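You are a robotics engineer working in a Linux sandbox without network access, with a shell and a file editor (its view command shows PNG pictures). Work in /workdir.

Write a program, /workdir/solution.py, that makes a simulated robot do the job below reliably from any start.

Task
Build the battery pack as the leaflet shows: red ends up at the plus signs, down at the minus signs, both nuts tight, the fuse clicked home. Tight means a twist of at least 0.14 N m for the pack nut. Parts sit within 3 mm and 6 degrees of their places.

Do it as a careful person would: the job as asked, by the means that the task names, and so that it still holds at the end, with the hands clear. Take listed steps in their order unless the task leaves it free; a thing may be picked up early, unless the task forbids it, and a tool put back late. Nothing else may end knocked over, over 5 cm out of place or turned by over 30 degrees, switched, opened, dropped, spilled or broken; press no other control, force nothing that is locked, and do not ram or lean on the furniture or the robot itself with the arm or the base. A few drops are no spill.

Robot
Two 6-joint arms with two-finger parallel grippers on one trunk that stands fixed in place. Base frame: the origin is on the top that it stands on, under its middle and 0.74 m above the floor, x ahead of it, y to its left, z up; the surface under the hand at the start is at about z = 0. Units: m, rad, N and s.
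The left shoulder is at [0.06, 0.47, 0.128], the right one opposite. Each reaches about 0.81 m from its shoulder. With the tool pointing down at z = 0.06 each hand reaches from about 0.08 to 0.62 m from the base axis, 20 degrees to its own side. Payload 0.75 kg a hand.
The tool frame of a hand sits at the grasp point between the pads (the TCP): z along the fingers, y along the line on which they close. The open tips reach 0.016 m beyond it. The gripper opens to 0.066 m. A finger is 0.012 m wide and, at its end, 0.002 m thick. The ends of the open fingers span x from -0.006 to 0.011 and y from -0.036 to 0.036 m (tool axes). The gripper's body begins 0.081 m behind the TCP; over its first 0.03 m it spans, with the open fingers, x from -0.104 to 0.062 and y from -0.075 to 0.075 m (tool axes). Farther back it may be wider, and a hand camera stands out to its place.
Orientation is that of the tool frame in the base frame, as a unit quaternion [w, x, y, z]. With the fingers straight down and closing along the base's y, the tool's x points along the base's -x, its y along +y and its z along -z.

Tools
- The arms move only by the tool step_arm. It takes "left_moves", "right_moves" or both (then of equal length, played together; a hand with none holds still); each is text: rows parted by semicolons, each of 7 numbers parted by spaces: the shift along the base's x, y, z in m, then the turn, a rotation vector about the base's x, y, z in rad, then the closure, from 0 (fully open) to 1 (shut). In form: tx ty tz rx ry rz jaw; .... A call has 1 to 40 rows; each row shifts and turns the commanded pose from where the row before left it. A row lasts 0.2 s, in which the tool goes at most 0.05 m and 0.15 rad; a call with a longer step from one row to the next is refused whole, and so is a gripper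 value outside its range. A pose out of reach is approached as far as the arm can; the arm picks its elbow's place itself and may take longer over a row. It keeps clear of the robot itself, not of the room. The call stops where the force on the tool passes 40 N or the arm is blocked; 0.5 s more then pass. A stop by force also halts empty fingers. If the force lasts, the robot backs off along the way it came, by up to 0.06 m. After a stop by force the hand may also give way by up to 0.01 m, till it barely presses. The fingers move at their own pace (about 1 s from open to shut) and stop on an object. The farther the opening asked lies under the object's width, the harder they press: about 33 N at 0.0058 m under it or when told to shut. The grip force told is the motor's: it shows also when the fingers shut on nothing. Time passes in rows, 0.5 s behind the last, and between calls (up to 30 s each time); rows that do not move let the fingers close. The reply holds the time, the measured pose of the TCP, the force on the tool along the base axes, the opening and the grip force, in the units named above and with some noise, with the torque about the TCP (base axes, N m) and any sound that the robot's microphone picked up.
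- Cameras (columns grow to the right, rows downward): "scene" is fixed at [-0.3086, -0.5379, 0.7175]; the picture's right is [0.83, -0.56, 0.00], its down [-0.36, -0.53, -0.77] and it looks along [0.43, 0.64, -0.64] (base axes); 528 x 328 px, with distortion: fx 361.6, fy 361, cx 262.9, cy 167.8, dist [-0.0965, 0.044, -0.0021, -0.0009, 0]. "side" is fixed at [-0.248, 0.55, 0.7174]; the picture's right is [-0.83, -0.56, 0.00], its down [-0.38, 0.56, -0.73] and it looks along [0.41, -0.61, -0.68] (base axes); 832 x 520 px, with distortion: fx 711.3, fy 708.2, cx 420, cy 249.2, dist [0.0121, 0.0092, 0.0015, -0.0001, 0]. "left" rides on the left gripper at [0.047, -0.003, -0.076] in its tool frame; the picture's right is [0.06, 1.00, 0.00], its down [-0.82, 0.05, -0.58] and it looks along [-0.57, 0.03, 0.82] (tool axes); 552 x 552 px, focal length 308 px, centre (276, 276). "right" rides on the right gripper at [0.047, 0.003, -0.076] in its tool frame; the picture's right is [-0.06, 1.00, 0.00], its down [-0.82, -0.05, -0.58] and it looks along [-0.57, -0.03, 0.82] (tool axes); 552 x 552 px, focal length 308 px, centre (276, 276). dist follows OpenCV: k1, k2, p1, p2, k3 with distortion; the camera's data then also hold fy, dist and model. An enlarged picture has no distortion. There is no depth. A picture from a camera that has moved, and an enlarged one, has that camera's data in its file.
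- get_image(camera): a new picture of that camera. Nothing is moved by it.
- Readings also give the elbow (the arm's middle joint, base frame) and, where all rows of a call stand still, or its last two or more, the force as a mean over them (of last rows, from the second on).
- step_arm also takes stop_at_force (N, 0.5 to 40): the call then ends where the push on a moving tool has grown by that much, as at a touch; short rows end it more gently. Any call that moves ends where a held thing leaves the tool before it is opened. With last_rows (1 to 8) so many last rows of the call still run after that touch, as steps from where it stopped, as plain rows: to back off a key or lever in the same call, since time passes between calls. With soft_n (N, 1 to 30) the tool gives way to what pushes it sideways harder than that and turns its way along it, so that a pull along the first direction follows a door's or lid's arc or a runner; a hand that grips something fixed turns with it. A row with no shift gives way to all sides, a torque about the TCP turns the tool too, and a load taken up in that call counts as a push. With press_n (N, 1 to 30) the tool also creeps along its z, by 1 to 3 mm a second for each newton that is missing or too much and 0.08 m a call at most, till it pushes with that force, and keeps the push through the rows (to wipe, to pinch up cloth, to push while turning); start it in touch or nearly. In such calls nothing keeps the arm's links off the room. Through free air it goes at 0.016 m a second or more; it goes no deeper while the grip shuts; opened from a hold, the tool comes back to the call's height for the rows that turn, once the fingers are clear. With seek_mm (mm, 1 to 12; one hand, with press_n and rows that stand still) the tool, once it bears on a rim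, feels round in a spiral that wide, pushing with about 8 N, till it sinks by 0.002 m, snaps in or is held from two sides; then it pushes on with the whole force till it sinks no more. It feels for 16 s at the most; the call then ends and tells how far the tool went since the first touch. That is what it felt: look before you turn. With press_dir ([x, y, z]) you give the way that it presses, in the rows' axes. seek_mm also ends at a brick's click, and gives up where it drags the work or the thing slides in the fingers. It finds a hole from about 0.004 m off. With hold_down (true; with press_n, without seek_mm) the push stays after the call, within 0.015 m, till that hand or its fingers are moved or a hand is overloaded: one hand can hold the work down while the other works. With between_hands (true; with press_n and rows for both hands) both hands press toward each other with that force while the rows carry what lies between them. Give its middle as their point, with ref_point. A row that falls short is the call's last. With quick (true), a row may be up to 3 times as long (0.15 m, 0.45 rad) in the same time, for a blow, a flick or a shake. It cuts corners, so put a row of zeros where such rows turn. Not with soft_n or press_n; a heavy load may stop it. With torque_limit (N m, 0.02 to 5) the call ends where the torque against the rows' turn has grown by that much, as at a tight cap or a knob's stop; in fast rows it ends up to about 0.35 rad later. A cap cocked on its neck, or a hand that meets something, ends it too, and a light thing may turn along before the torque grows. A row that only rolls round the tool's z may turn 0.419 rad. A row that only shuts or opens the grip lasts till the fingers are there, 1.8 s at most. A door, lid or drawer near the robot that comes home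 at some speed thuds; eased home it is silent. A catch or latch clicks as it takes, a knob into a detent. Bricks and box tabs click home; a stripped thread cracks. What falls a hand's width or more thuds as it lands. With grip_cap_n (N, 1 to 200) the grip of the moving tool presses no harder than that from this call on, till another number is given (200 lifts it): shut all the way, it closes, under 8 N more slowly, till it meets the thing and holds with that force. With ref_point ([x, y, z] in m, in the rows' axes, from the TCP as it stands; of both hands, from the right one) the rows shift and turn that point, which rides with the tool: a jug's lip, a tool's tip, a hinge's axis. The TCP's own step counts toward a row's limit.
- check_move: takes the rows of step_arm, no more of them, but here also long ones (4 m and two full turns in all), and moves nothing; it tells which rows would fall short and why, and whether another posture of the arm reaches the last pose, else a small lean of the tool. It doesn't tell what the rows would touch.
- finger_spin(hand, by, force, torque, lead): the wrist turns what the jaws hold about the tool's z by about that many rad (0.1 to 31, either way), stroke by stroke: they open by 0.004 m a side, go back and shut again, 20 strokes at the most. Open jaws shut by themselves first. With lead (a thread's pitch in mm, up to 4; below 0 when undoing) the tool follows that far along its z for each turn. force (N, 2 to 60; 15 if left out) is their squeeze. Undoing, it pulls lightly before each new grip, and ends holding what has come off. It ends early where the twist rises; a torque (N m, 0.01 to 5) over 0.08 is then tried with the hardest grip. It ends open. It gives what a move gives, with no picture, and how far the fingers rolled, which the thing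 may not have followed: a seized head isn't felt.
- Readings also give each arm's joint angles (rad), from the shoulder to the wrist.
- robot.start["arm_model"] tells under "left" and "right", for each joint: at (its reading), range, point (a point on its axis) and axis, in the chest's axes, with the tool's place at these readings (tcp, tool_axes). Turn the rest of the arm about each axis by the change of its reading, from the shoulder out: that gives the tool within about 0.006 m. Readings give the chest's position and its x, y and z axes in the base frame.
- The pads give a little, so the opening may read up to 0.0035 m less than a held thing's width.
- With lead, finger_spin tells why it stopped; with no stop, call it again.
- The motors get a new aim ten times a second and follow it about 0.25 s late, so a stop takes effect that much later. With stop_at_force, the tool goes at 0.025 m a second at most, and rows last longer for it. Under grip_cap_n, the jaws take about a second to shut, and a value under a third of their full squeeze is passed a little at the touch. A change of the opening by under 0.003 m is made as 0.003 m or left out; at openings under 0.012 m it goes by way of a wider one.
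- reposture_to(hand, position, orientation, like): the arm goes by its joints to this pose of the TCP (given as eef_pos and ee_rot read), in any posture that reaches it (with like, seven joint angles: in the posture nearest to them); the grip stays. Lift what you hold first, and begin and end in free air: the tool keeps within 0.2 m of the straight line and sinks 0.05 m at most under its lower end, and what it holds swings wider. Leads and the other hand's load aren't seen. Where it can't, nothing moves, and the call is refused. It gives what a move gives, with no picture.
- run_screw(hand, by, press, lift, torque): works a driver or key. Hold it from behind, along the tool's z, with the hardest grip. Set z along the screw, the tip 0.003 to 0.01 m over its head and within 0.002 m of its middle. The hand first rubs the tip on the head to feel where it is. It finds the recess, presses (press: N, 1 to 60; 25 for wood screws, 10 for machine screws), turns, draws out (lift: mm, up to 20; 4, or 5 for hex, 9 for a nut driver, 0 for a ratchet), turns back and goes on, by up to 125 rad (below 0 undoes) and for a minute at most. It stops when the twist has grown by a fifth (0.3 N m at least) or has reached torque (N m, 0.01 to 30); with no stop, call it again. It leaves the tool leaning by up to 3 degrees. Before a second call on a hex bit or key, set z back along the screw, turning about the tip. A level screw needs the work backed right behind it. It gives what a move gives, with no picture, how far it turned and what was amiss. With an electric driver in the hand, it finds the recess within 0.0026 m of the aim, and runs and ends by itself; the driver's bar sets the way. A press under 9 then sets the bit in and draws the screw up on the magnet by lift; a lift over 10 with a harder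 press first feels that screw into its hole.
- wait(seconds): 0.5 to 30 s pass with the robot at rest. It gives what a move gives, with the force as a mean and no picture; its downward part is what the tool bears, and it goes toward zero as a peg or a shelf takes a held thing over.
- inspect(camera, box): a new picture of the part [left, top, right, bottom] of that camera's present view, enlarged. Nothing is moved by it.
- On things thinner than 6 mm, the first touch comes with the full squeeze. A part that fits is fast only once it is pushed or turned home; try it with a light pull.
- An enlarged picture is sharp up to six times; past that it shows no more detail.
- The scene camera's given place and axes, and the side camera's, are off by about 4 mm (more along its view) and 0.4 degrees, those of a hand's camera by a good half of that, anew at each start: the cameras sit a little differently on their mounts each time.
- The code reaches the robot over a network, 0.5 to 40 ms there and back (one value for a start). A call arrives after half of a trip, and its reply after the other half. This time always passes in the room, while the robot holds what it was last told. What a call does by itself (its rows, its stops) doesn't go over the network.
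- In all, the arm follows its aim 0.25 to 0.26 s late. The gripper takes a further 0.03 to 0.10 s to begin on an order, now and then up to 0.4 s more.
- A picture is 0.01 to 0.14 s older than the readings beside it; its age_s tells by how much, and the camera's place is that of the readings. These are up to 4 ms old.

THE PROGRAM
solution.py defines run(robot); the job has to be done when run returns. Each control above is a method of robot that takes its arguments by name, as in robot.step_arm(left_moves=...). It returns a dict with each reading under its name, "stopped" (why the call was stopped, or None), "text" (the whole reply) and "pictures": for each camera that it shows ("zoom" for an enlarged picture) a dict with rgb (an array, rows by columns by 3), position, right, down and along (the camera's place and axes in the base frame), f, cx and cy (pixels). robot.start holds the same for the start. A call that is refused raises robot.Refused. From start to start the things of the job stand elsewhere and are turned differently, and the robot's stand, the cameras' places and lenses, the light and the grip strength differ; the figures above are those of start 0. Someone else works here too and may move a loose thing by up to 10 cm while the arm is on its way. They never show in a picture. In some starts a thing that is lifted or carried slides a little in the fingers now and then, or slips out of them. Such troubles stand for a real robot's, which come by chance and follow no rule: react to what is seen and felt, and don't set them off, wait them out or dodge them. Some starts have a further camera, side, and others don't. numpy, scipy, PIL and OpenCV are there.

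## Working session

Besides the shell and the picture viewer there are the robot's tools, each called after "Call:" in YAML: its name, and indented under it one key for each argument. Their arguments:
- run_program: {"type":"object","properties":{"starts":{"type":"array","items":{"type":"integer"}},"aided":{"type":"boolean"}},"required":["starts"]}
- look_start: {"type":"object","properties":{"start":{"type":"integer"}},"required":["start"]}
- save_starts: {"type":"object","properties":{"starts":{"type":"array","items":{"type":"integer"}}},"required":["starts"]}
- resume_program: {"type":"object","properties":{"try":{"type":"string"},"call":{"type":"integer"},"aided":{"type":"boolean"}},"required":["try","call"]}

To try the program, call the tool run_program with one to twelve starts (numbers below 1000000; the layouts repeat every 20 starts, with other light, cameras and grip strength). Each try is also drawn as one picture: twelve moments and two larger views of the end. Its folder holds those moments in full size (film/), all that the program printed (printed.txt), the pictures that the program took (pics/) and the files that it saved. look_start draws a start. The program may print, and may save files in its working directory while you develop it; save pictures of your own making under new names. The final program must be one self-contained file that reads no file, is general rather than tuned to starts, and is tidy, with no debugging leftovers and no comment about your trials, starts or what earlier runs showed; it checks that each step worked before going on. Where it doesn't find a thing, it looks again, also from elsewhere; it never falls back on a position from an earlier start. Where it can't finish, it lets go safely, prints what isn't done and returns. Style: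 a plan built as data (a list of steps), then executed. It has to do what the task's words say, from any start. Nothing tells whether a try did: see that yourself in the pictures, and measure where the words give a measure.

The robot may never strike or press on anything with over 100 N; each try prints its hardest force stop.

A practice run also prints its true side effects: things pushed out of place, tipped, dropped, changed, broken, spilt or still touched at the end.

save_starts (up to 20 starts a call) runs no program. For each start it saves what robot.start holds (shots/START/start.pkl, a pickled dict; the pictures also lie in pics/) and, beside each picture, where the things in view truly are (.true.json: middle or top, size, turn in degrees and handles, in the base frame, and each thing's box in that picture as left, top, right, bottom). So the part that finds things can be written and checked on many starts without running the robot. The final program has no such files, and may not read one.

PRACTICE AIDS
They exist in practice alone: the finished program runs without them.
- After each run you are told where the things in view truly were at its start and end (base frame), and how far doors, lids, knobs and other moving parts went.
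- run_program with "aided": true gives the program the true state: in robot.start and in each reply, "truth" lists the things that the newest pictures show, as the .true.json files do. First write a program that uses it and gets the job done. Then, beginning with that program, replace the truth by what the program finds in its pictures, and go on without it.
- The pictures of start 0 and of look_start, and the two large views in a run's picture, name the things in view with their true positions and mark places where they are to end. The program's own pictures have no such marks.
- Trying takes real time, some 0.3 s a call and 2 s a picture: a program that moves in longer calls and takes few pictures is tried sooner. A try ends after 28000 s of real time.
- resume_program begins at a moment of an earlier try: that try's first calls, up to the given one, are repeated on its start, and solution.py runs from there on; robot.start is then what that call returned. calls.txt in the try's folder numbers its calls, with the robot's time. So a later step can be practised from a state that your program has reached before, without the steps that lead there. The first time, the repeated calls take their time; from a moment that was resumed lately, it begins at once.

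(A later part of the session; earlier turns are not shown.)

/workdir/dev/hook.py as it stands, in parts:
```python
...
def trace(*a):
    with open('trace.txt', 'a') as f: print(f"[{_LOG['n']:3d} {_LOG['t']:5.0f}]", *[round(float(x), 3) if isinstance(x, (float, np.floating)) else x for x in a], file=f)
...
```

Call:
run_program:
  starts: [0,1,3,4,5,6,7,9,10,15]
  aided: true

```text
start 0: the program ran to its end; ended at 1018 s after 536 calls; force stops 0; side effects: none; picture: runs/026_start0/film.png
truly, at the start (base frame, m): cell holder middle [0.125, 0.017, 0.047], turned -132.0 degrees; pack cell middle [0.144, 0.196, 0.037], turned 167.0 degrees; pack cell middle [0.074, 0.217, 0.037], turned -170.0 degrees; pack cell middle [0.121, 0.298, 0.037], turned -2.0 degrees; pack cell middle [0.146, 0.23, 0.037], turned 6.0 degrees; pack cell middle [0.22, 0.119, 0.033], turned 121.0 degrees; pack cell middle [0.121, 0.111, 0.033], turned -79.0 degrees; contact plate middle [0.201, -0.2, 0.009], turned -92.0 degrees; protection board middle [0.127, -0.27, 0.016], turned 112.0 degrees; blade fuse middle [0.067, -0.246, 0.014], turned -92.0 degrees; pack nut middle [0.097, -0.161, 0.011], turned -79.0 degrees; pack nut middle [0.028, -0.187, 0.009], turned 70.0 degrees; battery pack leaflet middle [0.381, 0.031, 0.133], turned -91.0 degrees; lid tray middle [0.141, -0.198, 0.008], turned -92.0 degrees; cell tray middle [0.14, 0.225, 0.009], turned -90.0 degrees
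truly, at the end (base frame, m): cell holder middle [0.138, 0.001, 0.047], turned -147.0 degrees; pack cell middle [0.124, -0.023, 0.041], turned 103.0 degrees; pack cell middle [0.131, 0.011, 0.041], turned -128.0 degrees; pack cell middle [0.111, -0.002, 0.041], turned -28.0 degrees; pack cell middle [0.151, 0.024, 0.041], turned -111.0 degrees; pack cell middle [0.164, 0.003, 0.041], turned 166.0 degrees; pack cell middle [0.144, -0.009, 0.041], turned -106.0 degrees; contact plate middle [0.137, 0.001, 0.074], turned -147.0 degrees; protection board middle [0.138, 0.001, 0.085], turned -147.0 degrees; blade fuse middle [0.133, 0.009, 0.094], turned -147.0 degrees; pack nut middle [0.181, 0.029, 0.089], turned -180.0 degrees; pack nut middle [0.094, -0.028, 0.089], turned -18.0 degrees; cell tray middle [0.14, 0.226, 0.009], turned -90.0 degrees; lid tray middle [0.141, -0.199, 0.008], turned -92.0 degrees; battery pack leaflet middle [0.381, 0.031, 0.133], turned -91.0 degrees
The pack is built.

start 1: the program ran to its end; ended at 1303 s after 782 calls; force stops 1, the hardest at 40 N; side effects: none; picture: runs/026_start1/film.png
truly, at the start (base frame, m): cell holder middle [0.23, 0.066, 0.047], turned 171.0 degrees; pack cell middle [0.205, 0.304, 0.037], turned -89.0 degrees; pack cell middle [0.242, 0.212, 0.037], turned -71.0 degrees; pack cell middle [0.282, 0.16, 0.033], turned 51.0 degrees; pack cell middle [0.173, 0.266, 0.037], turned 75.0 degrees; pack cell middle [0.275, 0.255, 0.037], turned -89.0 degrees; pack cell middle [0.309, 0.204, 0.037], turned 178.0 degrees; contact plate middle [0.3, -0.14, 0.009], turned -90.0 degrees; protection board middle [0.285, -0.206, 0.018], turned 17.0 degrees; blade fuse middle [0.168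, -0.19, 0.014], turned -90.0 degrees; pack nut middle [0.188, -0.073, 0.011], turned -52.0 degrees; pack nut middle [0.168, -0.135, 0.011], turned -90.0 degrees; lid tray middle [0.24, -0.14, 0.008], turned -90.0 degrees; battery pack leaflet middle [0.482, 0.161, 0.133], turned -95.0 degrees; cell tray middle [0.24, 0.254, 0.009], turned -89.0 degrees
truly, at the end (base frame, m): cell holder middle [0.21, 0.036, 0.047], turned 144.0 degrees; pack cell middle [0.198, 0.06, 0.041], turned 142.0 degrees; pack cell middle [0.222, 0.013, 0.041], turned -86.0 degrees; pack cell middle [0.203, 0.027, 0.041], turned 14.0 degrees; pack cell middle [0.237, 0.032, 0.041], turned 54.0 degrees; pack cell middle [0.217, 0.046, 0.041], turned 142.0 degrees; pack cell middle [0.184, 0.041, 0.041], turned 158.0 degrees; contact plate middle [0.211, 0.037, 0.074], turned -36.0 degrees; protection board middle [0.211, 0.037, 0.085], turned 144.0 degrees; blade fuse middle [0.216, 0.044, 0.094], turned -36.0 degrees; pack nut middle [0.252, 0.006, 0.089], turned -77.0 degrees; pack nut middle [0.168, 0.067, 0.089], turned 117.0 degrees; cell tray middle [0.24, 0.254, 0.009], turned -89.0 degrees; lid tray middle [0.24, -0.14, 0.008], turned -90.0 degrees; battery pack leaflet middle [0.482, 0.161, 0.133], turned -95.0 degrees
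The pack is built.

start 3: the program ran to its end; ended at 233 s after 72 calls; force stops 0; side effects: none; picture: runs/026_start3/film.png
truly, at the start (base frame, m): cell holder middle [0.188, -0.011, 0.047], turned 102.0 degrees; pack cell middle [0.126, 0.254, 0.037], turned -4.0 degrees; pack cell middle [0.271, 0.181, 0.037], turned -79.0 degrees; pack cell middle [0.188, 0.244, 0.037], turned -100.0 degrees; pack cell middle [0.232, 0.15, 0.037], turned -26.0 degrees; pack cell middle [0.175, 0.301, 0.033], turned -100.0 degrees; pack cell middle [0.28, 0.252, 0.033], turned 106.0 degrees; contact plate middle [0.25, -0.19, 0.009], turned -90.0 degrees; protection board middle [0.153, -0.157, 0.021], turned -15.0 degrees; blade fuse middle [0.118, -0.24, 0.014], turned -90.0 degrees; pack nut middle [0.106, -0.113, 0.011], turned -166.0 degrees; pack nut middle [0.132, -0.172, 0.011], turned 73.0 degrees; battery pack leaflet middle [0.426, -0.009, 0.133], turned -86.0 degrees; lid tray middle [0.19, -0.19, 0.008], turned -90.0 degrees; cell tray middle [0.198, 0.208, 0.009], turned -75.0 degrees
truly, at the end (base frame, m): cell holder middle [0.188, -0.011, 0.047], turned 102.0 degrees; pack cell middle [0.126, 0.254, 0.037], turned -4.0 degrees; pack cell middle [0.271, 0.181, 0.037], turned -79.0 degrees; pack cell middle [0.188, 0.244, 0.037], turned -100.0 degrees; pack cell middle [0.232, 0.15, 0.037], turned -26.0 degrees; pack cell middle [0.175, 0.301, 0.033], turned -100.0 degrees; pack cell middle [0.28, 0.252, 0.033], turned 106.0 degrees; contact plate middle [0.25, -0.19, 0.009], turned -90.0 degrees; protection board middle [0.153, -0.157, 0.021], turned -15.0 degrees; blade fuse middle [0.118, -0.24, 0.014], turned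 -90.0 degrees; pack nut middle [0.106, -0.113, 0.011], turned -166.0 degrees; pack nut middle [0.132, -0.172, 0.011], turned 73.0 degrees; cell tray middle [0.198, 0.208, 0.009], turned -75.0 degrees; lid tray middle [0.19, -0.19, 0.008], turned -90.0 degrees; battery pack leaflet middle [0.426, -0.009, 0.133], turned -86.0 degrees
Trouble while trying to calibrate the arms: the holder is not where it was.
Trouble while trying to calibrate the arms: the left arm does not reach.
Trouble while trying to calibrate the arms: the left arm does not reach.
Trouble while trying to calibrate the arms: the left arm does not reach.
Trouble while trying to calibrate the arms: the holder is not where it was.
Trouble while trying to calibrate the arms: the holder is not where it was.
Trouble while trying to calibrate the arms: the left arm does not reach.
Not done: calibrate the arms; find the parts; set the holder; put in a cell; put in a cell; put in a cell; put in a cell; put in a cell; put in a cell; put on the contact plate; put on the board; put on a nut; run a nut down; put on a nut; run a nut down; tighten the first nut; tighten the second nut; push in the fuse; take the hands away.

start 4: the program ran to its end; ended at 888 s after 467 calls; force stops 0; side effects: none; picture: runs/026_start4/film.png
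truly, at the start (base frame, m): cell holder middle [0.257, 0.055, 0.047], turned 136.0 degrees; pack cell middle [0.288, 0.347, 0.033], turned -153.0 degrees; pack cell middle [0.239, 0.216, 0.037], turned -123.0 degrees; pack cell middle [0.181, 0.192, 0.037], turned 159.0 degrees; pack cell middle [0.316, 0.288, 0.037], turned -51.0 degrees; pack cell middle [0.303, 0.232, 0.037], turned -77.0 degrees; pack cell middle [0.246, 0.157, 0.033], turned -131.0 degrees; contact plate middle [0.294, -0.154, 0.009], turned -94.0 degrees; protection board middle [0.218, -0.09, 0.018], turned -28.0 degrees; blade fuse middle [0.159, -0.195, 0.014], turned -94.0 degrees; pack nut middle [0.124, -0.041, 0.007], turned 53.0 degrees; pack nut middle [0.146, -0.141, 0.011], turned -117.0 degrees; lid tray middle [0.234, -0.15, 0.008], turned -94.0 degrees; battery pack leaflet middle [0.481, 0.142, 0.133], turned -92.0 degrees; cell tray middle [0.246, 0.253, 0.009], turned -95.0 degrees
truly, at the end (base frame, m): cell holder middle [0.253, 0.029, 0.047], turned 152.0 degrees; pack cell middle [0.237, 0.051, 0.041], turned 73.0 degrees; pack cell middle [0.226, 0.03, 0.041], turned -25.0 degrees; pack cell middle [0.268, 0.007, 0.041], turned 53.0 degrees; pack cell middle [0.279, 0.028, 0.041], turned -94.0 degrees; pack cell middle [0.259, 0.039, 0.041], turned 140.0 degrees; pack cell middle [0.247, 0.018, 0.041], turned -161.0 degrees; contact plate middle [0.253, 0.029, 0.074], turned 152.0 degrees; protection board middle [0.253, 0.029, 0.085], turned 152.0 degrees; blade fuse middle [0.159, -0.195, 0.014], turned -94.0 degrees; pack nut middle [0.298, 0.004, 0.089], turned -79.0 degrees; pack nut middle [0.207, 0.053, 0.089], turned -98.0 degrees; cell tray middle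 [0.246, 0.253, 0.009], turned -95.0 degrees; lid tray middle [0.234, -0.15, 0.008], turned -94.0 degrees; battery pack leaflet middle [0.481, 0.142, 0.133], turned -92.0 degrees
Trouble while trying to put on a nut: no nut can be picked up.
Trouble while trying to tighten the first nut: a move was stopped: out of reach.
Trouble while trying to tighten the first nut: a move was stopped: out of reach.
Trouble while trying to tighten the first nut: a move was stopped: out of reach.
Trouble while trying to tighten the first nut: a move was stopped: out of reach.
Trouble while trying to tighten the first nut: a move was stopped: out of reach.
Trouble while trying to tighten the first nut: a move was stopped: out of reach.
Trouble while trying to tighten the first nut: a move was stopped: out of reach.
Trouble while giving up: a move was stopped: out of reach.
Not done: tighten the first nut; tighten the second nut; push in the fuse; take the hands away.

start 5: the program ran to its end; ended at 1300 s after 716 calls; force stops 1, the hardest at 40 N; side effects: none; picture: runs/026_start5/film.png
truly, at the start (base frame, m): cell holder middle [0.285, 0.049, 0.047], turned 178.0 degrees; pack cell middle [0.348, 0.159, 0.033], turned 136.0 degrees; pack cell middle [0.29, 0.197, 0.037], turned 92.0 degrees; pack cell middle [0.232, 0.161, 0.033], turned -170.0 degrees; pack cell middle [0.293, 0.298, 0.037], turned -172.0 degrees; pack cell middle [0.278, 0.239, 0.037], turned 55.0 degrees; pack cell middle [0.325, 0.205, 0.037], turned -90.0 degrees; contact plate middle [0.35, -0.14, 0.009], turned -90.0 degrees; protection board middle [0.307, -0.205, 0.017], turned -115.0 degrees; blade fuse middle [0.218, -0.19, 0.014], turned -90.0 degrees; pack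 nut middle [0.225, -0.063, 0.011], turned -131.0 degrees; pack nut middle [0.202, -0.164, 0.011], turned 173.0 degrees; cell tray middle [0.29, 0.255, 0.009], turned -90.0 degrees; lid tray middle [0.29, -0.14, 0.008], turned -90.0 degrees; battery pack leaflet middle [0.529, 0.126, 0.133], turned -90.0 degrees
truly, at the end (base frame, m): cell holder middle [0.222, 0.02, 0.047], turned 162.0 degrees; pack cell middle [0.24, 0.002, 0.041], turned 129.0 degrees; pack cell middle [0.195, 0.017, 0.041], turned -141.0 degrees; pack cell middle [0.218, 0.009, 0.041], turned -173.0 degrees; pack cell middle [0.203, 0.04, 0.041], turned -120.0 degrees; pack cell middle [0.248, 0.024, 0.041], turned 38.0 degrees; pack cell middle [0.225, 0.032, 0.041], turned 163.0 degrees; contact plate middle [0.222, 0.021, 0.074], turned -19.0 degrees; protection board middle [0.222, 0.021, 0.085], turned 162.0 degrees; blade fuse middle [0.225, 0.029, 0.094], turned -18.0 degrees; pack nut middle [0.271, 0.004, 0.089], turned 60.0 degrees; pack nut middle [0.172, 0.037, 0.089], turned -163.0 degrees; cell tray middle [0.29, 0.256, 0.009], turned -90.0 degrees; lid tray middle [0.29, -0.14, 0.008], turned -90.0 degrees; battery pack leaflet middle [0.529, 0.126, 0.133], turned -90.0 degrees
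Trouble while trying to put in a cell: the cell does not sit.
Trouble while trying to put in a cell: a move was stopped: stopped in row 6 (right hand): the force on the tool passed its limit at 40 N (the readings are from after the stop); the commanded pose is now the measured one.
Trouble while trying to run a nut down: the nut is not where it was.
Trouble while trying to tighten the second nut: no way is clear for the right hand.
The pack is built.

start 6: the program ran to its end; ended at 1013 s after 558 calls; force stops 0; side effects: none; picture: runs/026_start6/film.png
truly, at the start (base frame, m): cell holder middle [0.231, 0.053, 0.047], turned -35.0 degrees; pack cell middle [0.205, 0.305, 0.037], turned -90.0 degrees; pack cell middle [0.205, 0.255, 0.037], turned -90.0 degrees; pack cell middle [0.3, 0.255, 0.037], turned 166.0 degrees; pack cell middle [0.304, 0.322, 0.037], turned -29.0 degrees; pack cell middle [0.241, 0.207, 0.037], turned -25.0 degrees; pack cell middle [0.306, 0.209, 0.037], turned -176.0 degrees; contact plate middle [0.3, -0.14, 0.009], turned -90.0 degrees; protection board middle [0.28, -0.227, 0.014], turned -162.0 degrees; blade fuse middle [0.168, -0.19, 0.014], turned -90.0 degrees; pack nut middle [0.188, -0.126, 0.011], turned 78.0 degrees; pack nut middle [0.236, -0.159, 0.011], turned -169.0 degrees; lid tray middle [0.24, -0.14, 0.008], turned -90.0 degrees; battery pack leaflet middle [0.482, 0.123, 0.133], turned -93.0 degrees; cell tray middle [0.24, 0.255, 0.009], turned -90.0 degrees
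truly, at the end (base frame, m): cell holder middle [0.226, 0.035, 0.047], turned -25.0 degrees; pack cell middle [0.199, 0.035, 0.041], turned -116.0 degrees; pack cell middle [0.253, 0.036, 0.041], turned 79.0 degrees; pack cell middle [0.221, 0.025, 0.041], turned -101.0 degrees; pack cell middle [0.242, 0.014, 0.041], turned 21.0 degrees; pack cell middle [0.231, 0.046, 0.041], turned -35.0 degrees; pack cell middle [0.209, 0.056, 0.041], turned 177.0 degrees; contact plate middle [0.225, 0.035, 0.074], turned 155.0 degrees; protection board middle [0.225, 0.035, 0.085], turned -25.0 degrees; blade fuse middle [0.222, 0.027, 0.094], turned -25.0 degrees; pack nut middle [0.273, 0.013, 0.089], turned 177.0 degrees; pack nut middle [0.179, 0.058, 0.089], turned 49.0 degrees; cell tray middle [0.24, 0.255, 0.009], turned -90.0 degrees; lid tray middle [0.24, -0.14, 0.008], turned -90.0 degrees; battery pack leaflet middle [0.482, 0.123, 0.133], turned -93.0 degrees
The pack is built.

start 7: the program ran to its end; ended at 1312 s after 719 calls; force stops 0; side effects: none; picture: runs/026_start7/film.png
truly, at the start (base frame, m): cell holder middle [0.275, 0.062, 0.047], turned 171.0 degrees; pack cell middle [0.2, 0.2, 0.033], turned 32.0 degrees; pack cell middle [0.234, 0.161, 0.033], turned -16.0 degrees; pack cell middle [0.345, 0.321, 0.037], turned 73.0 degrees; pack cell middle [0.291, 0.205, 0.037], turned -123.0 degrees; pack cell middle [0.292, 0.241, 0.037], turned -173.0 degrees; pack cell middle [0.2, 0.335, 0.033], turned 75.0 degrees; contact plate middle [0.35, -0.14, 0.009], turned -90.0 degrees; protection board middle [0.341, -0.229, 0.014], turned -103.0 degrees; blade fuse middle [0.218, -0.19, 0.014], turned -90.0 degrees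; pack nut middle [0.246, -0.068, 0.011], turned 34.0 degrees; pack nut middle [0.176, -0.125, 0.009], turned -89.0 degrees; lid tray middle [0.29, -0.14, 0.008], turned -90.0 degrees; battery pack leaflet middle [0.535, 0.09, 0.133], turned -86.0 degrees; cell tray middle [0.29, 0.255, 0.009], turned -90.0 degrees
truly, at the end (base frame, m): cell holder middle [0.253, 0.031, 0.047], turned 150.0 degrees; pack cell middle [0.268, 0.009, 0.041], turned -166.0 degrees; pack cell middle [0.247, 0.02, 0.041], turned -30.0 degrees; pack cell middle [0.238, 0.053, 0.041], turned 28.0 degrees; pack cell middle [0.226, 0.032, 0.041], turned -101.0 degrees; pack cell middle [0.259, 0.041, 0.041], turned -126.0 degrees; pack cell middle [0.28, 0.03, 0.041], turned 50.0 degrees; contact plate middle [0.253, 0.031, 0.074], turned 150.0 degrees; protection board middle [0.254, 0.031, 0.085], turned 150.0 degrees; blade fuse middle [0.258, 0.039, 0.094], turned 151.0 degrees; pack nut middle [0.298, 0.005, 0.089], turned -109.0 degrees; pack nut middle [0.208, 0.056, 0.089], turned 155.0 degrees; cell tray middle [0.29, 0.255, 0.009], turned -90.0 degrees; lid tray middle [0.291, -0.14, 0.008], turned -90.0 degrees
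Trouble while trying to put in a cell: the cell does not sit.
Trouble while trying to put on the contact plate: a move was stopped: stopped in row 10 (right hand): the held thing left the tool; the commanded pose is now the measured one.
Trouble while trying to tighten the second nut: no way is clear for the right hand.
Trouble while trying to tighten the second nut: no way is clear for the right hand.
The pack is built.

start 9: the program ran to its end; ended at 1172 s after 685 calls; force stops 0; side effects: none; picture: runs/026_start9/film.png
truly, at the start (base frame, m): cell holder middle [0.276, 0.05, 0.047], turned 88.0 degrees; pack cell middle [0.349, 0.309, 0.037], turned 162.0 degrees; pack cell middle [0.272, 0.24, 0.037], turned 86.0 degrees; pack cell middle [0.323, 0.159, 0.033], turned -34.0 degrees; pack cell middle [0.296, 0.301, 0.037], turned -21.0 degrees; pack cell middle [0.357, 0.222, 0.037], turned -154.0 degrees; pack cell middle [0.29, 0.201, 0.037], turned 50.0 degrees; contact plate middle [0.35, -0.14, 0.009], turned -90.0 degrees; protection board middle [0.356, -0.081, 0.018], turned 168.0 degrees; blade fuse middle [0.218, -0.19, 0.014], turned -90.0 degrees; pack nut middle [0.201, -0.083, 0.011], turned -171.0 degrees; pack nut middle [0.218, -0.135, 0.011], turned -90.0 degrees; lid tray middle [0.29, -0.14, 0.008], turned -90.0 degrees; battery pack leaflet middle [0.537, 0.002, 0.133], turned -89.0 degrees; cell tray middle [0.29, 0.255, 0.009], turned -90.0 degrees
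truly, at the end (base frame, m): cell holder middle [0.218, 0.027, 0.047], turned 134.0 degrees; pack cell middle [0.21, 0.053, 0.041], turned -169.0 degrees; pack cell middle [0.193, 0.036, 0.041], turned 34.0 degrees; pack cell middle [0.209, 0.019, 0.041], turned -80.0 degrees; pack cell middle [0.243, 0.018, 0.041], turned -80.0 degrees; pack cell middle [0.227, 0.035, 0.041], turned -164.0 degrees; pack cell middle [0.226, 0.001, 0.041], turned 68.0 degrees; contact plate middle [0.219, 0.027, 0.074], turned -46.0 degrees; protection board middle [0.219, 0.027, 0.085], turned 133.0 degrees; blade fuse middle [0.225, 0.033, 0.094], turned -46.0 degrees; pack nut middle [0.182, 0.064, 0.089], turned -170.0 degrees; pack nut middle [0.254, -0.011, 0.089], turned 63.0 degrees; cell tray middle [0.29, 0.255, 0.009], turned -90.0 degrees; lid tray middle [0.291, -0.14, 0.008], turned -90.0 degrees
The pack is built.

start 10: the program ran to its end; ended at 1245 s after 682 calls; force stops 0; side effects: none; picture: runs/026_start10/film.png
truly, at the start (base frame, m): cell holder middle [0.303, 0.008, 0.047], turned 145.0 degrees; pack cell middle [0.253, 0.27, 0.037], turned 54.0 degrees; pack cell middle [0.256, 0.215, 0.037], turned 52.0 degrees; pack cell middle [0.367, 0.282, 0.037], turned 175.0 degrees; pack cell middle [0.325, 0.25, 0.037], turned -23.0 degrees; pack cell middle [0.329, 0.14, 0.037], turned -81.0 degrees; pack cell middle [0.389, 0.208, 0.037], turned 24.0 degrees; contact plate middle [0.404, -0.184, 0.009], turned -84.0 degrees; protection board middle [0.316, -0.155, 0.02], turned -49.0 degrees; blade fuse middle [0.277, -0.248, 0.014], turned -84.0 degrees; pack nut middle [0.224, -0.146, 0.008], turned 0.0 degrees; pack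 nut middle [0.229, -0.195, 0.007], turned -126.0 degrees; lid tray middle [0.344, -0.191, 0.008], turned -84.0 degrees; battery pack leaflet middle [0.588, -0.016, 0.133], turned -93.0 degrees; cell tray middle [0.324, 0.212, 0.009], turned -86.0 degrees
truly, at the end (base frame, m): cell holder middle [0.258, 0.029, 0.047], turned 155.0 degrees; pack cell middle [0.285, 0.03, 0.041], turned 30.0 degrees; pack cell middle [0.275, 0.008, 0.041], turned 161.0 degrees; pack cell middle [0.242, 0.05, 0.041], turned -133.0 degrees; pack cell middle [0.264, 0.04, 0.041], turned 75.0 degrees; pack cell middle [0.253, 0.018, 0.041], turned -105.0 degrees; pack cell middle [0.231, 0.029, 0.041], turned 118.0 degrees; contact plate middle [0.259, 0.029, 0.074], turned -25.0 degrees; protection board middle [0.259, 0.029, 0.085], turned 155.0 degrees; blade fuse middle [0.263, 0.037, 0.094], turned 154.0 degrees; pack nut middle [0.305, 0.007, 0.089], turned -61.0 degrees; pack nut middle [0.211, 0.051, 0.089], turned -111.0 degrees; cell tray middle [0.324, 0.212, 0.009], turned -86.0 degrees; lid tray middle [0.344, -0.191, 0.008], turned -84.0 degrees
Trouble while trying to put on the contact plate: the plate does not go in.
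Trouble while trying to put on the contact plate: the plate is not seen in the fingers.
The pack is built.

start 15: the program ran to its end; ended at 1439 s after 796 calls; force stops 0; side effects: none; picture: runs/026_start15/film.png
truly, at the start (base frame, m): cell holder middle [0.272, 0.021, 0.047], turned 77.0 degrees; pack cell middle [0.259, 0.274, 0.037], turned -38.0 degrees; pack cell middle [0.203, 0.351, 0.033], turned 124.0 degrees; pack cell middle [0.149, 0.265, 0.033], turned -105.0 degrees; pack cell middle [0.303, 0.283, 0.037], turned 104.0 degrees; pack cell middle [0.353, 0.194, 0.009], turned -118.0 degrees; pack cell middle [0.326, 0.35, 0.033], turned -19.0 degrees; contact plate middle [0.299, -0.158, 0.009], turned -92.0 degrees; protection board middle [0.129, -0.1, 0.015], turned 40.0 degrees; blade fuse middle [0.165, -0.203, 0.014], turned -92.0 degrees; pack nut middle [0.167, -0.097, 0.012], turned -93.0 degrees; pack nut middle [0.151, -0.142, 0.011], turned -32.0 degrees; battery pack leaflet middle [0.48, -0.005, 0.133], turned -92.0 degrees; lid tray middle [0.239, -0.155, 0.008], turned -92.0 degrees; cell tray middle [0.24, 0.255, 0.009], turned -90.0 degrees
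truly, at the end (base frame, m): cell holder middle [0.247, -0.007, 0.047], turned 6.0 degrees; pack cell middle [0.247, 0.004, 0.041], turned -76.0 degrees; pack cell middle [0.249, -0.02, 0.041], turned -58.0 degrees; pack cell middle [0.223, 0.002, 0.041], turned 6.0 degrees; pack cell middle [0.27, 0.007, 0.041], turned -82.0 degrees; pack cell middle [0.273, -0.017, 0.041], turned -96.0 degrees; pack cell middle [0.225, -0.022, 0.041], turned -29.0 degrees; contact plate middle [0.247, -0.008, 0.074], turned -174.0 degrees; protection board middle [0.247, -0.008, 0.085], turned 5.0 degrees; blade fuse middle [0.248, -0.017, 0.094], turned -175.0 degrees; pack nut middle [0.299, -0.002, 0.089], turned -84.0 degrees; pack nut middle [0.196, -0.012, 0.089], turned 64.0 degrees; cell tray middle [0.239, 0.255, 0.009], turned -90.0 degrees; lid tray middle [0.238, -0.156, 0.008], turned -92.0 degrees
Trouble while trying to put in a cell: the cell does not sit.
Trouble while trying to put on a nut: the left arm does not reach.
Trouble while trying to put on a nut: the nut does not go in.
Trouble while trying to tighten the second nut: the left hand is held up.
Trouble while trying to tighten the second nut: the left hand is held up.
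The pack is built.
```

View /workdir/runs/026_start0/film.png

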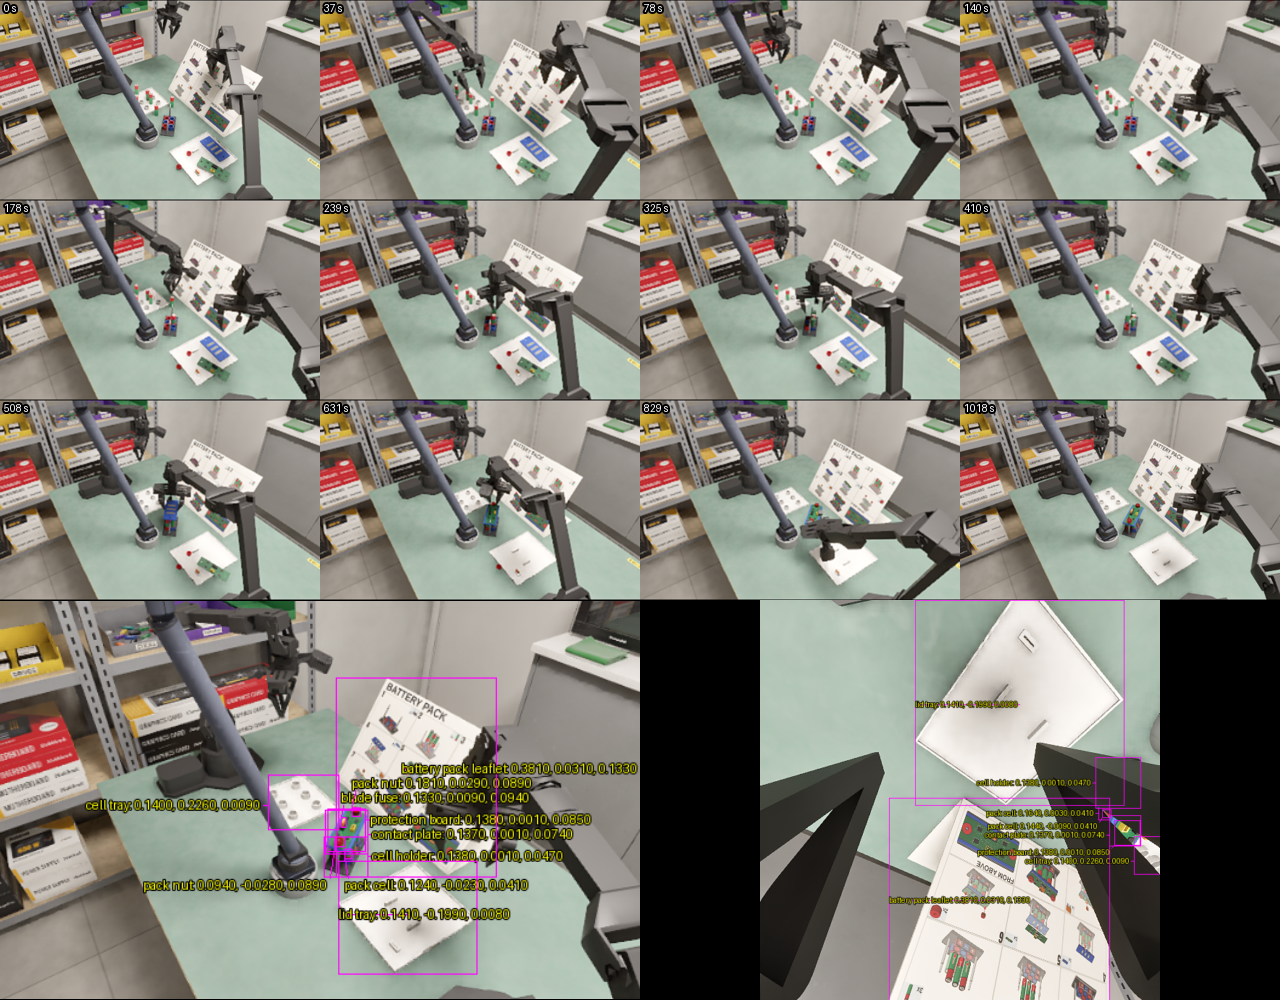

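```bash
cd /workdir/runs; grep -v "steer" 026_start3/trace.txt | cut -c1-200 | head -50; for s in 0 1 4 5 6 7 9 10 15; do tail -1 026_start$s/trace.txt; done
```

```text
[  0     0] ==== step 0 calibrate the arms
[  3     6]   try holder [ 44. 177.] 0.283 108 [324.13 -62.29  13.94] 0.997
[  3     6]   try holder [185. 331.] 0.438 230 [580.25  42.9  -30.69] 0.982
[  3     6]   try holder [186. 247.] 0.326 106 [425.99  57.83 -19.33] 0.999
[  5    18]   try holder [370. 187.] 0.24 125 [342.91 -80.04  -2.  ] 0.999
[  5    18]   try holder [289. 221.] 0.254 126 [ 365.97 -161.29   15.66] 0.996
[  5    18]   try holder [451. 195.] 0.345 115 [349.42  23.81 -10.92] 0.998
[  5    18]   try holder [495. 208.] 0.317 83 [379.23  90.42 -26.79] 0.996
[  7    35]   try holder [110. 158.] 0.918 476 [129.31 -18.7   -0.48] 0.993
[  9    42] TROUBLE the holder is not where it was
[ 16    55]   try holder [ 48. 180.] 0.285 115 [338.85 -68.78   2.36] 0.994
[ 16    55]   try holder [ 75. 189.] 0.241 119 [338.09 -57.9  -19.57] 1.0
[ 16    55]   try holder [192. 335.] 0.506 269 [599.91  41.07 -38.34] 0.965
[ 16    55]   try holder [192. 250.] 0.299 106 [423.77  63.3   12.84] 0.998
[ 18    70] TROUBLE the left arm does not reach
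[ 24    80]   try holder [ 73. 188.] 0.275 122 [330.24 -76.15 -31.12] 0.99
[ 24    80]   try holder [190. 334.] 0.519 275 [594.75  38.78 -35.87] 0.958
[ 24    80]   try holder [191. 250.] 0.391 76 [381.98  65.54  45.87] 0.981
[ 26    93] TROUBLE the left arm does not reach
[ 32   102]   try holder [ 47. 179.] 0.259 96 [331.46 -74.26  14.  ] 0.994
[ 32   102]   try holder [188. 333.] 0.512 270 [594.12  38.74 -35.23] 0.959
[ 32   102]   try holder [187. 249.] 0.269 84 [419.17  64.9   -9.42] 0.998
[ 34   114] TROUBLE the left arm does not reach
[ 40   124]   try holder [ 43. 179.] 0.266 121 [340.02 -80.79 -16.31] 0.998
[ 40   124]   try holder [ 71. 188.] 0.241 109 [338.97 -54.98  -5.75] 1.0
[ 40   124]   try holder [187. 333.] 0.49 258 [593.09  37.61 -35.63] 0.954
[ 40   124]   try holder [185. 249.] 0.289 99 [428.49  57.72 -23.17] 1.0
[ 42   137]   try holder [371. 209.] 0.253 109 [360.06 -65.14   9.95] 0.994
[ 42   137]   try holder [288. 217.] 0.245 121 [ 380.91 -160.66   -0.46] 0.998
[ 42   137]   try holder [444. 193.] 0.334 132 [353.55  24.84 -18.18] 0.988
[ 42   137]   try holder [472. 195.] 0.239 87 [342.39  43.25  -2.  ] 0.999
[ 44   151]   try holder [109. 158.] 0.912 473 [129.46 -18.76  -0.38] 0.994
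[ 46   158] TROUBLE the holder is not where it was
[ 53   171]   try holder [ 44. 180.] 0.291 112 [320.23 -54.81  23.31] 0.996
[ 53   171]   try holder [187. 333.] 0.354 162 [550.97  49.2    0.54] 0.988
[ 53   171]   try holder [188. 250.] 0.226 69 [407.76  64.38  20.58] 0.999
[ 55   182]   try holder [367. 185.] 0.337 154 [351.92 -55.42 -13.79] 0.949
[ 55   182]   try holder [288. 218.] 0.267 130 [ 383.11 -161.49   -9.55] 0.998
[ 55   182]   try holder [470. 195.] 0.295 142 [334.41  38.28 -14.22] 1.0
[ 57   193]   try holder [106. 155.] 0.911 456 [129.1  -19.39   0.44] 0.994
[ 59   200] TROUBLE the holder is not where it was
[ 66   213]   try holder [ 47. 179.] 0.294 117 [330.25 -52.83  21.74] 0.998
[ 66   213]   try holder [189. 333.] 0.525 277 [594.91  36.64 -37.23] 0.952
[ 66   213]   try holder [189. 249.] 0.303 108 [424.54  60.91 -18.1 ] 0.991
[ 68   226] TROUBLE the left arm does not reach
[ 72   232] real 476.884 cpu 124.247
[536  1018] real 2287.626 cpu 176.465
[782  1303] real 2982.039 cpu 178.241
[467   888] real 1759.394 cpu 160.527
[716  1300] real 2681.297 cpu 221.093
[558  1013] real 2178.262 cpu 152.127
[719  1312] real 2745.565 cpu 213.657
[685  1172] real 2614.466 cpu 168.765
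[682  1245] real 2531.583 cpu 196.861
[796  1439] real 2861.806 cpu 241.398
```

```bash
cd /workdir/dev; cat v.py dv.py | head -80; ls ../runs/026_start3/pics | head -20; python v.py 026_start3 0-8 4 400
```

```text
# usage: v.py run [label-regex|n-range] [cols] [w]   -> t.png
import sys,re,pickle,glob,cv2,numpy as np
run=glob.glob('/workdir/runs/'+sys.argv[1]+'*')[0]; L=pickle.load(open(run+'/log.pkl','rb'))['views']
sel=sys.argv[2] if len(sys.argv)>2 else '.'; cols=int(sys.argv[3]) if len(sys.argv)>3 else 4; w=int(sys.argv[4]) if len(sys.argv)>4 else 440
m=re.fullmatch(r'(\d+)-(\d+)',sel)
L=[v for v in L if (int(m[1])<=v['n']<=int(m[2]) if m else str(v['n']) in sel.split(',') if re.fullmatch(r'[\d,]+',sel) else re.search(sel,v['label']))][:cols*5]
out=[]
for v in L:
    im=cv2.imdecode(np.frombuffer(v['rgb'],np.uint8),1); k=w/max(im.shape[:2]); im=cv2.resize(im,None,fx=k,fy=k,interpolation=cv2.INTER_AREA if k<1 else cv2.INTER_CUBIC)
    for T,(P,px,n,f) in v['items']:
        for p,ff in zip(px,f): cv2.circle(im,tuple(((p+.5)*k*16-8).astype(int)),14,(0,255,255) if abs(ff)<1 else (255,0,255),-1,cv2.LINE_AA,4)
    o=np.zeros((w,w,3),np.uint8); o[:im.shape[0],:im.shape[1]]=im[:w,:w]
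    for c,t in(((0,0,0),3),((0,255,255),1)): cv2.putText(o,f"{v['n']} {v['label']}",(3,14),0,.5,c,t)
    out.append(o)
while len(out)%cols: out.append(np.zeros((w,w,3),np.uint8))
cv2.imwrite('/workdir/dev/t.png',np.vstack([np.hstack(out[i:i+cols]) for i in range(0,len(out),cols)]))
import glob,pickle,re,sys
def trace(*a): print(*a)
def keep(*a,**k): pass
for _f in sorted(glob.glob('/workdir/dev/src/*.py')): exec(open(_f).read())
np.set_printoptions(precision=2, suppress=True, linewidth=200)
def logs(prefix): return [(d.split('/')[-1],pickle.load(open(d+'/log.pkl','rb'))) for d in sorted(glob.glob('/workdir/runs/'+prefix+'*')) if glob.glob(d+'/log.pkl') and d.split('/')[-1]>='009']
def kept(prefix,label):
    out=[]
    for name,L in logs(prefix):
        for v in L['views']:
            if re.search(label,v['label']):
                rgb=cv2.imdecode(np.frombuffer(v['rgb'],np.uint8),1)[:,:,::-1]
                V=View(dict(rgb=rgb,f=v['f'],cx=v['cx'],cy=v['cy']),v['camera'])
                r=[c['reply'] for c in L['calls'][:v['n']] if 'left_gripper_width' in c['reply']]
                if len(v['cover'])>=2 and r:
                    ws=[r[-1][s+'_gripper_width'] for s in('left','right')]
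                    V.cover=[(Hand.at(w).cover if norm((T-V.camera)[:3,3])<0.1 else Hand.at(w).shape,T) for w,T in zip(ws,v['cover'][:2])]
                V.name,V.n,V.label,V.T,V.rec,V.truth=name,v['n'],v['label'],v['items'][0][0] if v['items'] else None,v,L['calls'][v['n']-1]['reply'].get('truth')
                out.append(V)
    return out
def refine_dims(make,p0,items,spread=(9,9,9,5,5,5),prior=1.0,rounds=4):
    """items: [view,T]; joint fit of the dims p and all poses"""
    p=np.array(p0,float); items=[[v,T] for v,T in items]
    for it in range(rounds):
        S=make(*p); H=np.diag(np.ones(len(p))/np.square(prior)); g=-H@(p-p0); tot=[]
        for item in items:
            v=item[0]; F=fit(v,S,item[1],spread,reaches=(4,3,2,2)); T=item[1]=F.pose; tot.append(F.share)
            P,px,n,gap=find_edges(v,S,T,3); ok=np.isfinite(gap); P,px,n,gap=P[ok],px[ok],n[ok],gap[ok]
            moved=P+1e-6*np.concatenate([np.eye(3)[:,None]+0*P,np.cross(np.eye(3)[:,None],P)])
            A=1e6*np.sum((v.project(apply(T,moved))-px)*n,axis=2).T; B=[]
            for k in range(len(p)):
                q=p.copy(); q[k]+=0.01; S2=make(*q); P2=np.vstack([pc.edges(apply(inv(T),v.camera[:3,3])) for pc in S2.pieces])[:,:3]
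                P2=P2[np.argmin(np.linalg.norm(P[:,None]-P2,axis=2),axis=1)]; d=np.sum((v.project(apply(T,P2))-px)*n,axis=1)/0.01
                B.append(np.where(np.linalg.norm(P2-P,axis=1)<5e-5,d,0))
            B=np.array(B).T; w=1/(1+(gap/1.2)**2)**2/4
            AA=A.T@(w[:,None]*A)+np.diag(1/(np.array(spread)*np.repeat([MM,DEG],3))**2); AB=A.T@(w[:,None]*B); K=np.linalg.solve(AA,AB)
            H+=B.T@(w[:,None]*B)-AB.T@K; g+=B.T@(w*gap)-K.T@(A.T@(w*gap))
        p+=np.linalg.solve(H,g); print(p,'sd',np.sqrt(np.diag(np.linalg.inv(H))),'share',np.mean(tot).round(3))
    return p,items
def sheet(items,cols=4,w=450):
    out=[]
    for v,pairs in items:
        im=v.rgb.astype(np.uint8)[:,:,::-1].copy(); k=w/max(im.shape[:2]); im=cv2.resize(im,None,fx=k,fy=k,interpolation=cv2.INTER_AREA if k<1 else cv2.INTER_CUBIC)
        for S,T in pairs:
            P,px,n,f=find_edges(v,S,T,2)
            for p,ff in zip(px,f): cv2.circle(im,tuple(((p+.5)*k*16-8).astype(int)),14,(0,255,255) if abs(ff)<1 else (255,0,255),-1,cv2.LINE_AA,4)
        o=np.zeros((w,w,3),np.uint8); o[:im.shape[0],:im.shape[1]]=im[:w,:w]
        for c,t in(((0,0,0),3),((0,255,255),1)): cv2.putText(o,f"{getattr(v,'name','')} {getattr(v,'n','')}",(3,14),0,.5,c,t)
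        out.append(o)
    while len(out)%cols: out.append(np.zeros((w,w,3),np.uint8))
    cv2.imwrite('/workdir/dev/t.png',np.vstack([np.hstack(out[i:i+cols]) for i in range(0,len(out),cols)]))
import io
def state(run,step,robot=None):
    name,L=logs(run)[0]; K=[*WHITE_THINGS,HOLDER,*LOOSE]
    class U(pickle.Unpickler):
        def persistent_load(s,p): return robot if p=='robot' else globals()[p[1]] if p[0]=='class' else K[p[1]] if p[0]=='kind' else K[p[1]].grasps[p[2]]
    return U(io.BytesIO(L['states'][step][1])).load()[0]
000_left.json
000_left.png
000_right.json
000_right.png
000_scene.json
000_scene.png
000_side.json
000_side.png
004_left.json
004_left.png
007_right.json
007_right.png
010_left.json
010_left.png
013_zoom.json
013_zoom.png
022_left.json
022_left.png
025_right.json
025_right.png
```

View /workdir/dev/t.png

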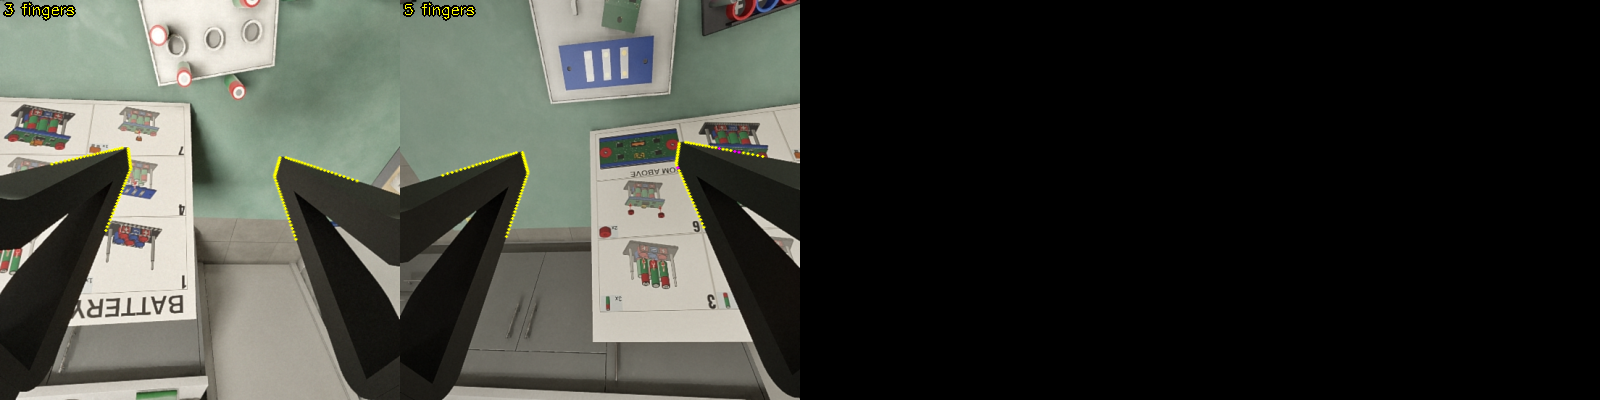

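```bash
cd /workdir/dev; python v.py 026_start3 calibrate 3 500; cp t.png t2.png; python - <<'E'
import pickle,numpy as np
np.set_printoptions(precision=3,suppress=True,linewidth=200)
import glob
for d in sorted(glob.glob('../runs/026*')):
    t=[l for l in open(d+'/trace.txt') if 'calibrate ' in l and 'misfit' in l]
    h=[l for l in open(d+'/trace.txt') if 'try holder' in l][:12]
    good=[l for l in h if float(l.split(']')[2].split()[0])>0.6]
    print(d[-8:], good[0].strip()[20:] if good else None)
    if t: print('   ',t[0].strip()[12:]); print('   ',t[2].strip()[12:]);print('   ',t[5].strip()[12:])
E
```

```text
6_start0 lder [ 87. 151.] 0.924 431 [123.22   6.65   6.01] 1.0
      calibrate left 0.956 497 misfit 0.352 [0.   0.07 0.08 0.49 0.99 0.44] [120.34  15.56]
      calibrate left 0.989 453 misfit 1.037 [ 0.   -0.06  0.18  0.02  0.91  1.03] [121.89  16.33]
      calibrate right 0.935 429 misfit 1.081 [ 0.52  0.14  0.25 -0.75 -0.73  1.16] [123.64  16.49]
6_start1 lder [147.  95.] 0.901 487 [235.4   53.47   4.79] 0.999
      calibrate left 0.936 500 misfit 0.354 [ 0.   -0.01 -0.01  0.17  0.94  0.5 ] [230.68  64.57]
      calibrate left 0.959 444 misfit 1.914 [-0.    0.07 -0.36  0.34  2.17 -1.24] [223.66  65.48]
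      calibrate right 0.865 404 misfit 2.475 [-1.71  0.32 -0.13  3.68  2.79 -0.97] [225.95  68.78]
_start10 lder [ 94. 151.] 0.92 430 [284.55 -11.14   9.06] 0.999
      calibrate left 0.934 485 misfit 0.515 [ 0.    0.1   0.1  -1.85  2.33  0.35] [297.68  14.64]
      calibrate left 0.947 497 misfit 1.013 [ 0.    0.23 -0.18 -2.59  1.74  2.31] [304.    14.61]
      calibrate right 0.869 439 misfit 1.728 [ 0.37 -0.05  0.13  0.88 -1.45 -1.2 ] [302.26  12.8 ]
_start15 lder [131. 100.] 0.921 439 [238.34  22.73   1.83] 0.997
      calibrate left 0.854 427 misfit 0.286 [ 0.    0.19  0.19 -2.14 -0.49 -1.02] [273.08  26.44]
      calibrate left 0.953 502 misfit 1.159 [-0.    0.52 -0.36 -4.09 -1.73  3.54] [288.25  28.  ]
      calibrate right 0.973 506 misfit 1.632 [-0.72  0.54 -0.75  0.44  1.64 -0.89] [274.72  20.62]
6_start3 lder [110. 158.] 0.918 476 [129.31 -18.7   -0.48] 0.993
6_start4 lder [147. 108.] 0.876 416 [241.68  54.16   1.77] 1.0
      calibrate left 0.93 480 misfit 0.295 [-0.    0.07  0.07 -0.48  0.82  0.22] [249.95  57.39]
      calibrate left 0.944 475 misfit 1.045 [ 0.    0.05  0.16 -1.56 -0.79  3.82] [262.75  58.42]
      calibrate right 0.935 446 misfit 1.815 [-0.92 -0.48  0.37  2.35  1.03 -0.11] [254.9   55.35]
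6_start5 lder [179. 161.] 0.909 408 [296.45  72.3   -5.47] 0.999
      calibrate left 0.932 495 misfit 0.297 [ 0.    0.01  0.    1.4  -2.74 -1.18] [294.73  45.84]
      calibrate left 0.947 433 misfit 0.932 [-0.   -0.17  0.18  1.69 -2.23 -2.38] [289.12  46.23]
      calibrate right 0.86 398 misfit 2.45 [ 2.    0.78 -0.14 -6.26 -1.74  1.55] [291.16  45.88]
6_start6 lder [118. 116.] 0.949 451 [236.87  33.96   4.44] 0.999
      calibrate left 0.944 488 misfit 0.319 [ 0.   -0.03 -0.04 -0.29  1.59  0.6 ] [228.59  52.95]
      calibrate left 0.956 501 misfit 1.183 [-0.   -0.02 -0.34 -0.43  2.32 -0.1 ] [225.35  53.42]
      calibrate right 0.896 456 misfit 1.214 [ 0.49  0.1   0.02 -0.39  0.33 -0.15] [226.97  53.58]
6_start7 lder [182. 146.] 0.954 395 [281.15  77.8   -3.88] 0.999
      calibrate left 0.97 518 misfit 0.351 [-0.    0.02  0.02 -0.2  -2.86 -1.58] [287.    62.39]
      calibrate left 0.963 442 misfit 1.563 [ 0.   -0.04  0.02  0.32 -2.11 -2.56] [281.15  61.74]
      calibrate right 0.854 399 misfit 1.671 [-0.07  0.05 -0.13  0.26 -1.48  0.65] [281.13  61.55]
6_start9 lder [186. 145.] 0.927 439 [294.93  67.8   -5.27] 0.996
      calibrate left 0.945 412 misfit 0.555 [-0.   -0.2  -0.2   4.61  0.04  1.01] [263.87  42.72]
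      calibrate left 0.944 507 misfit 2.312 [ 0.   -0.54 -0.02  4.2  -0.98  2.71] [270.05  43.45]
      calibrate right 0.951 506 misfit 2.391 [ 1.51  0.06 -0.02 -3.23 -2.8   4.2 ] [282.03  49.67]
```

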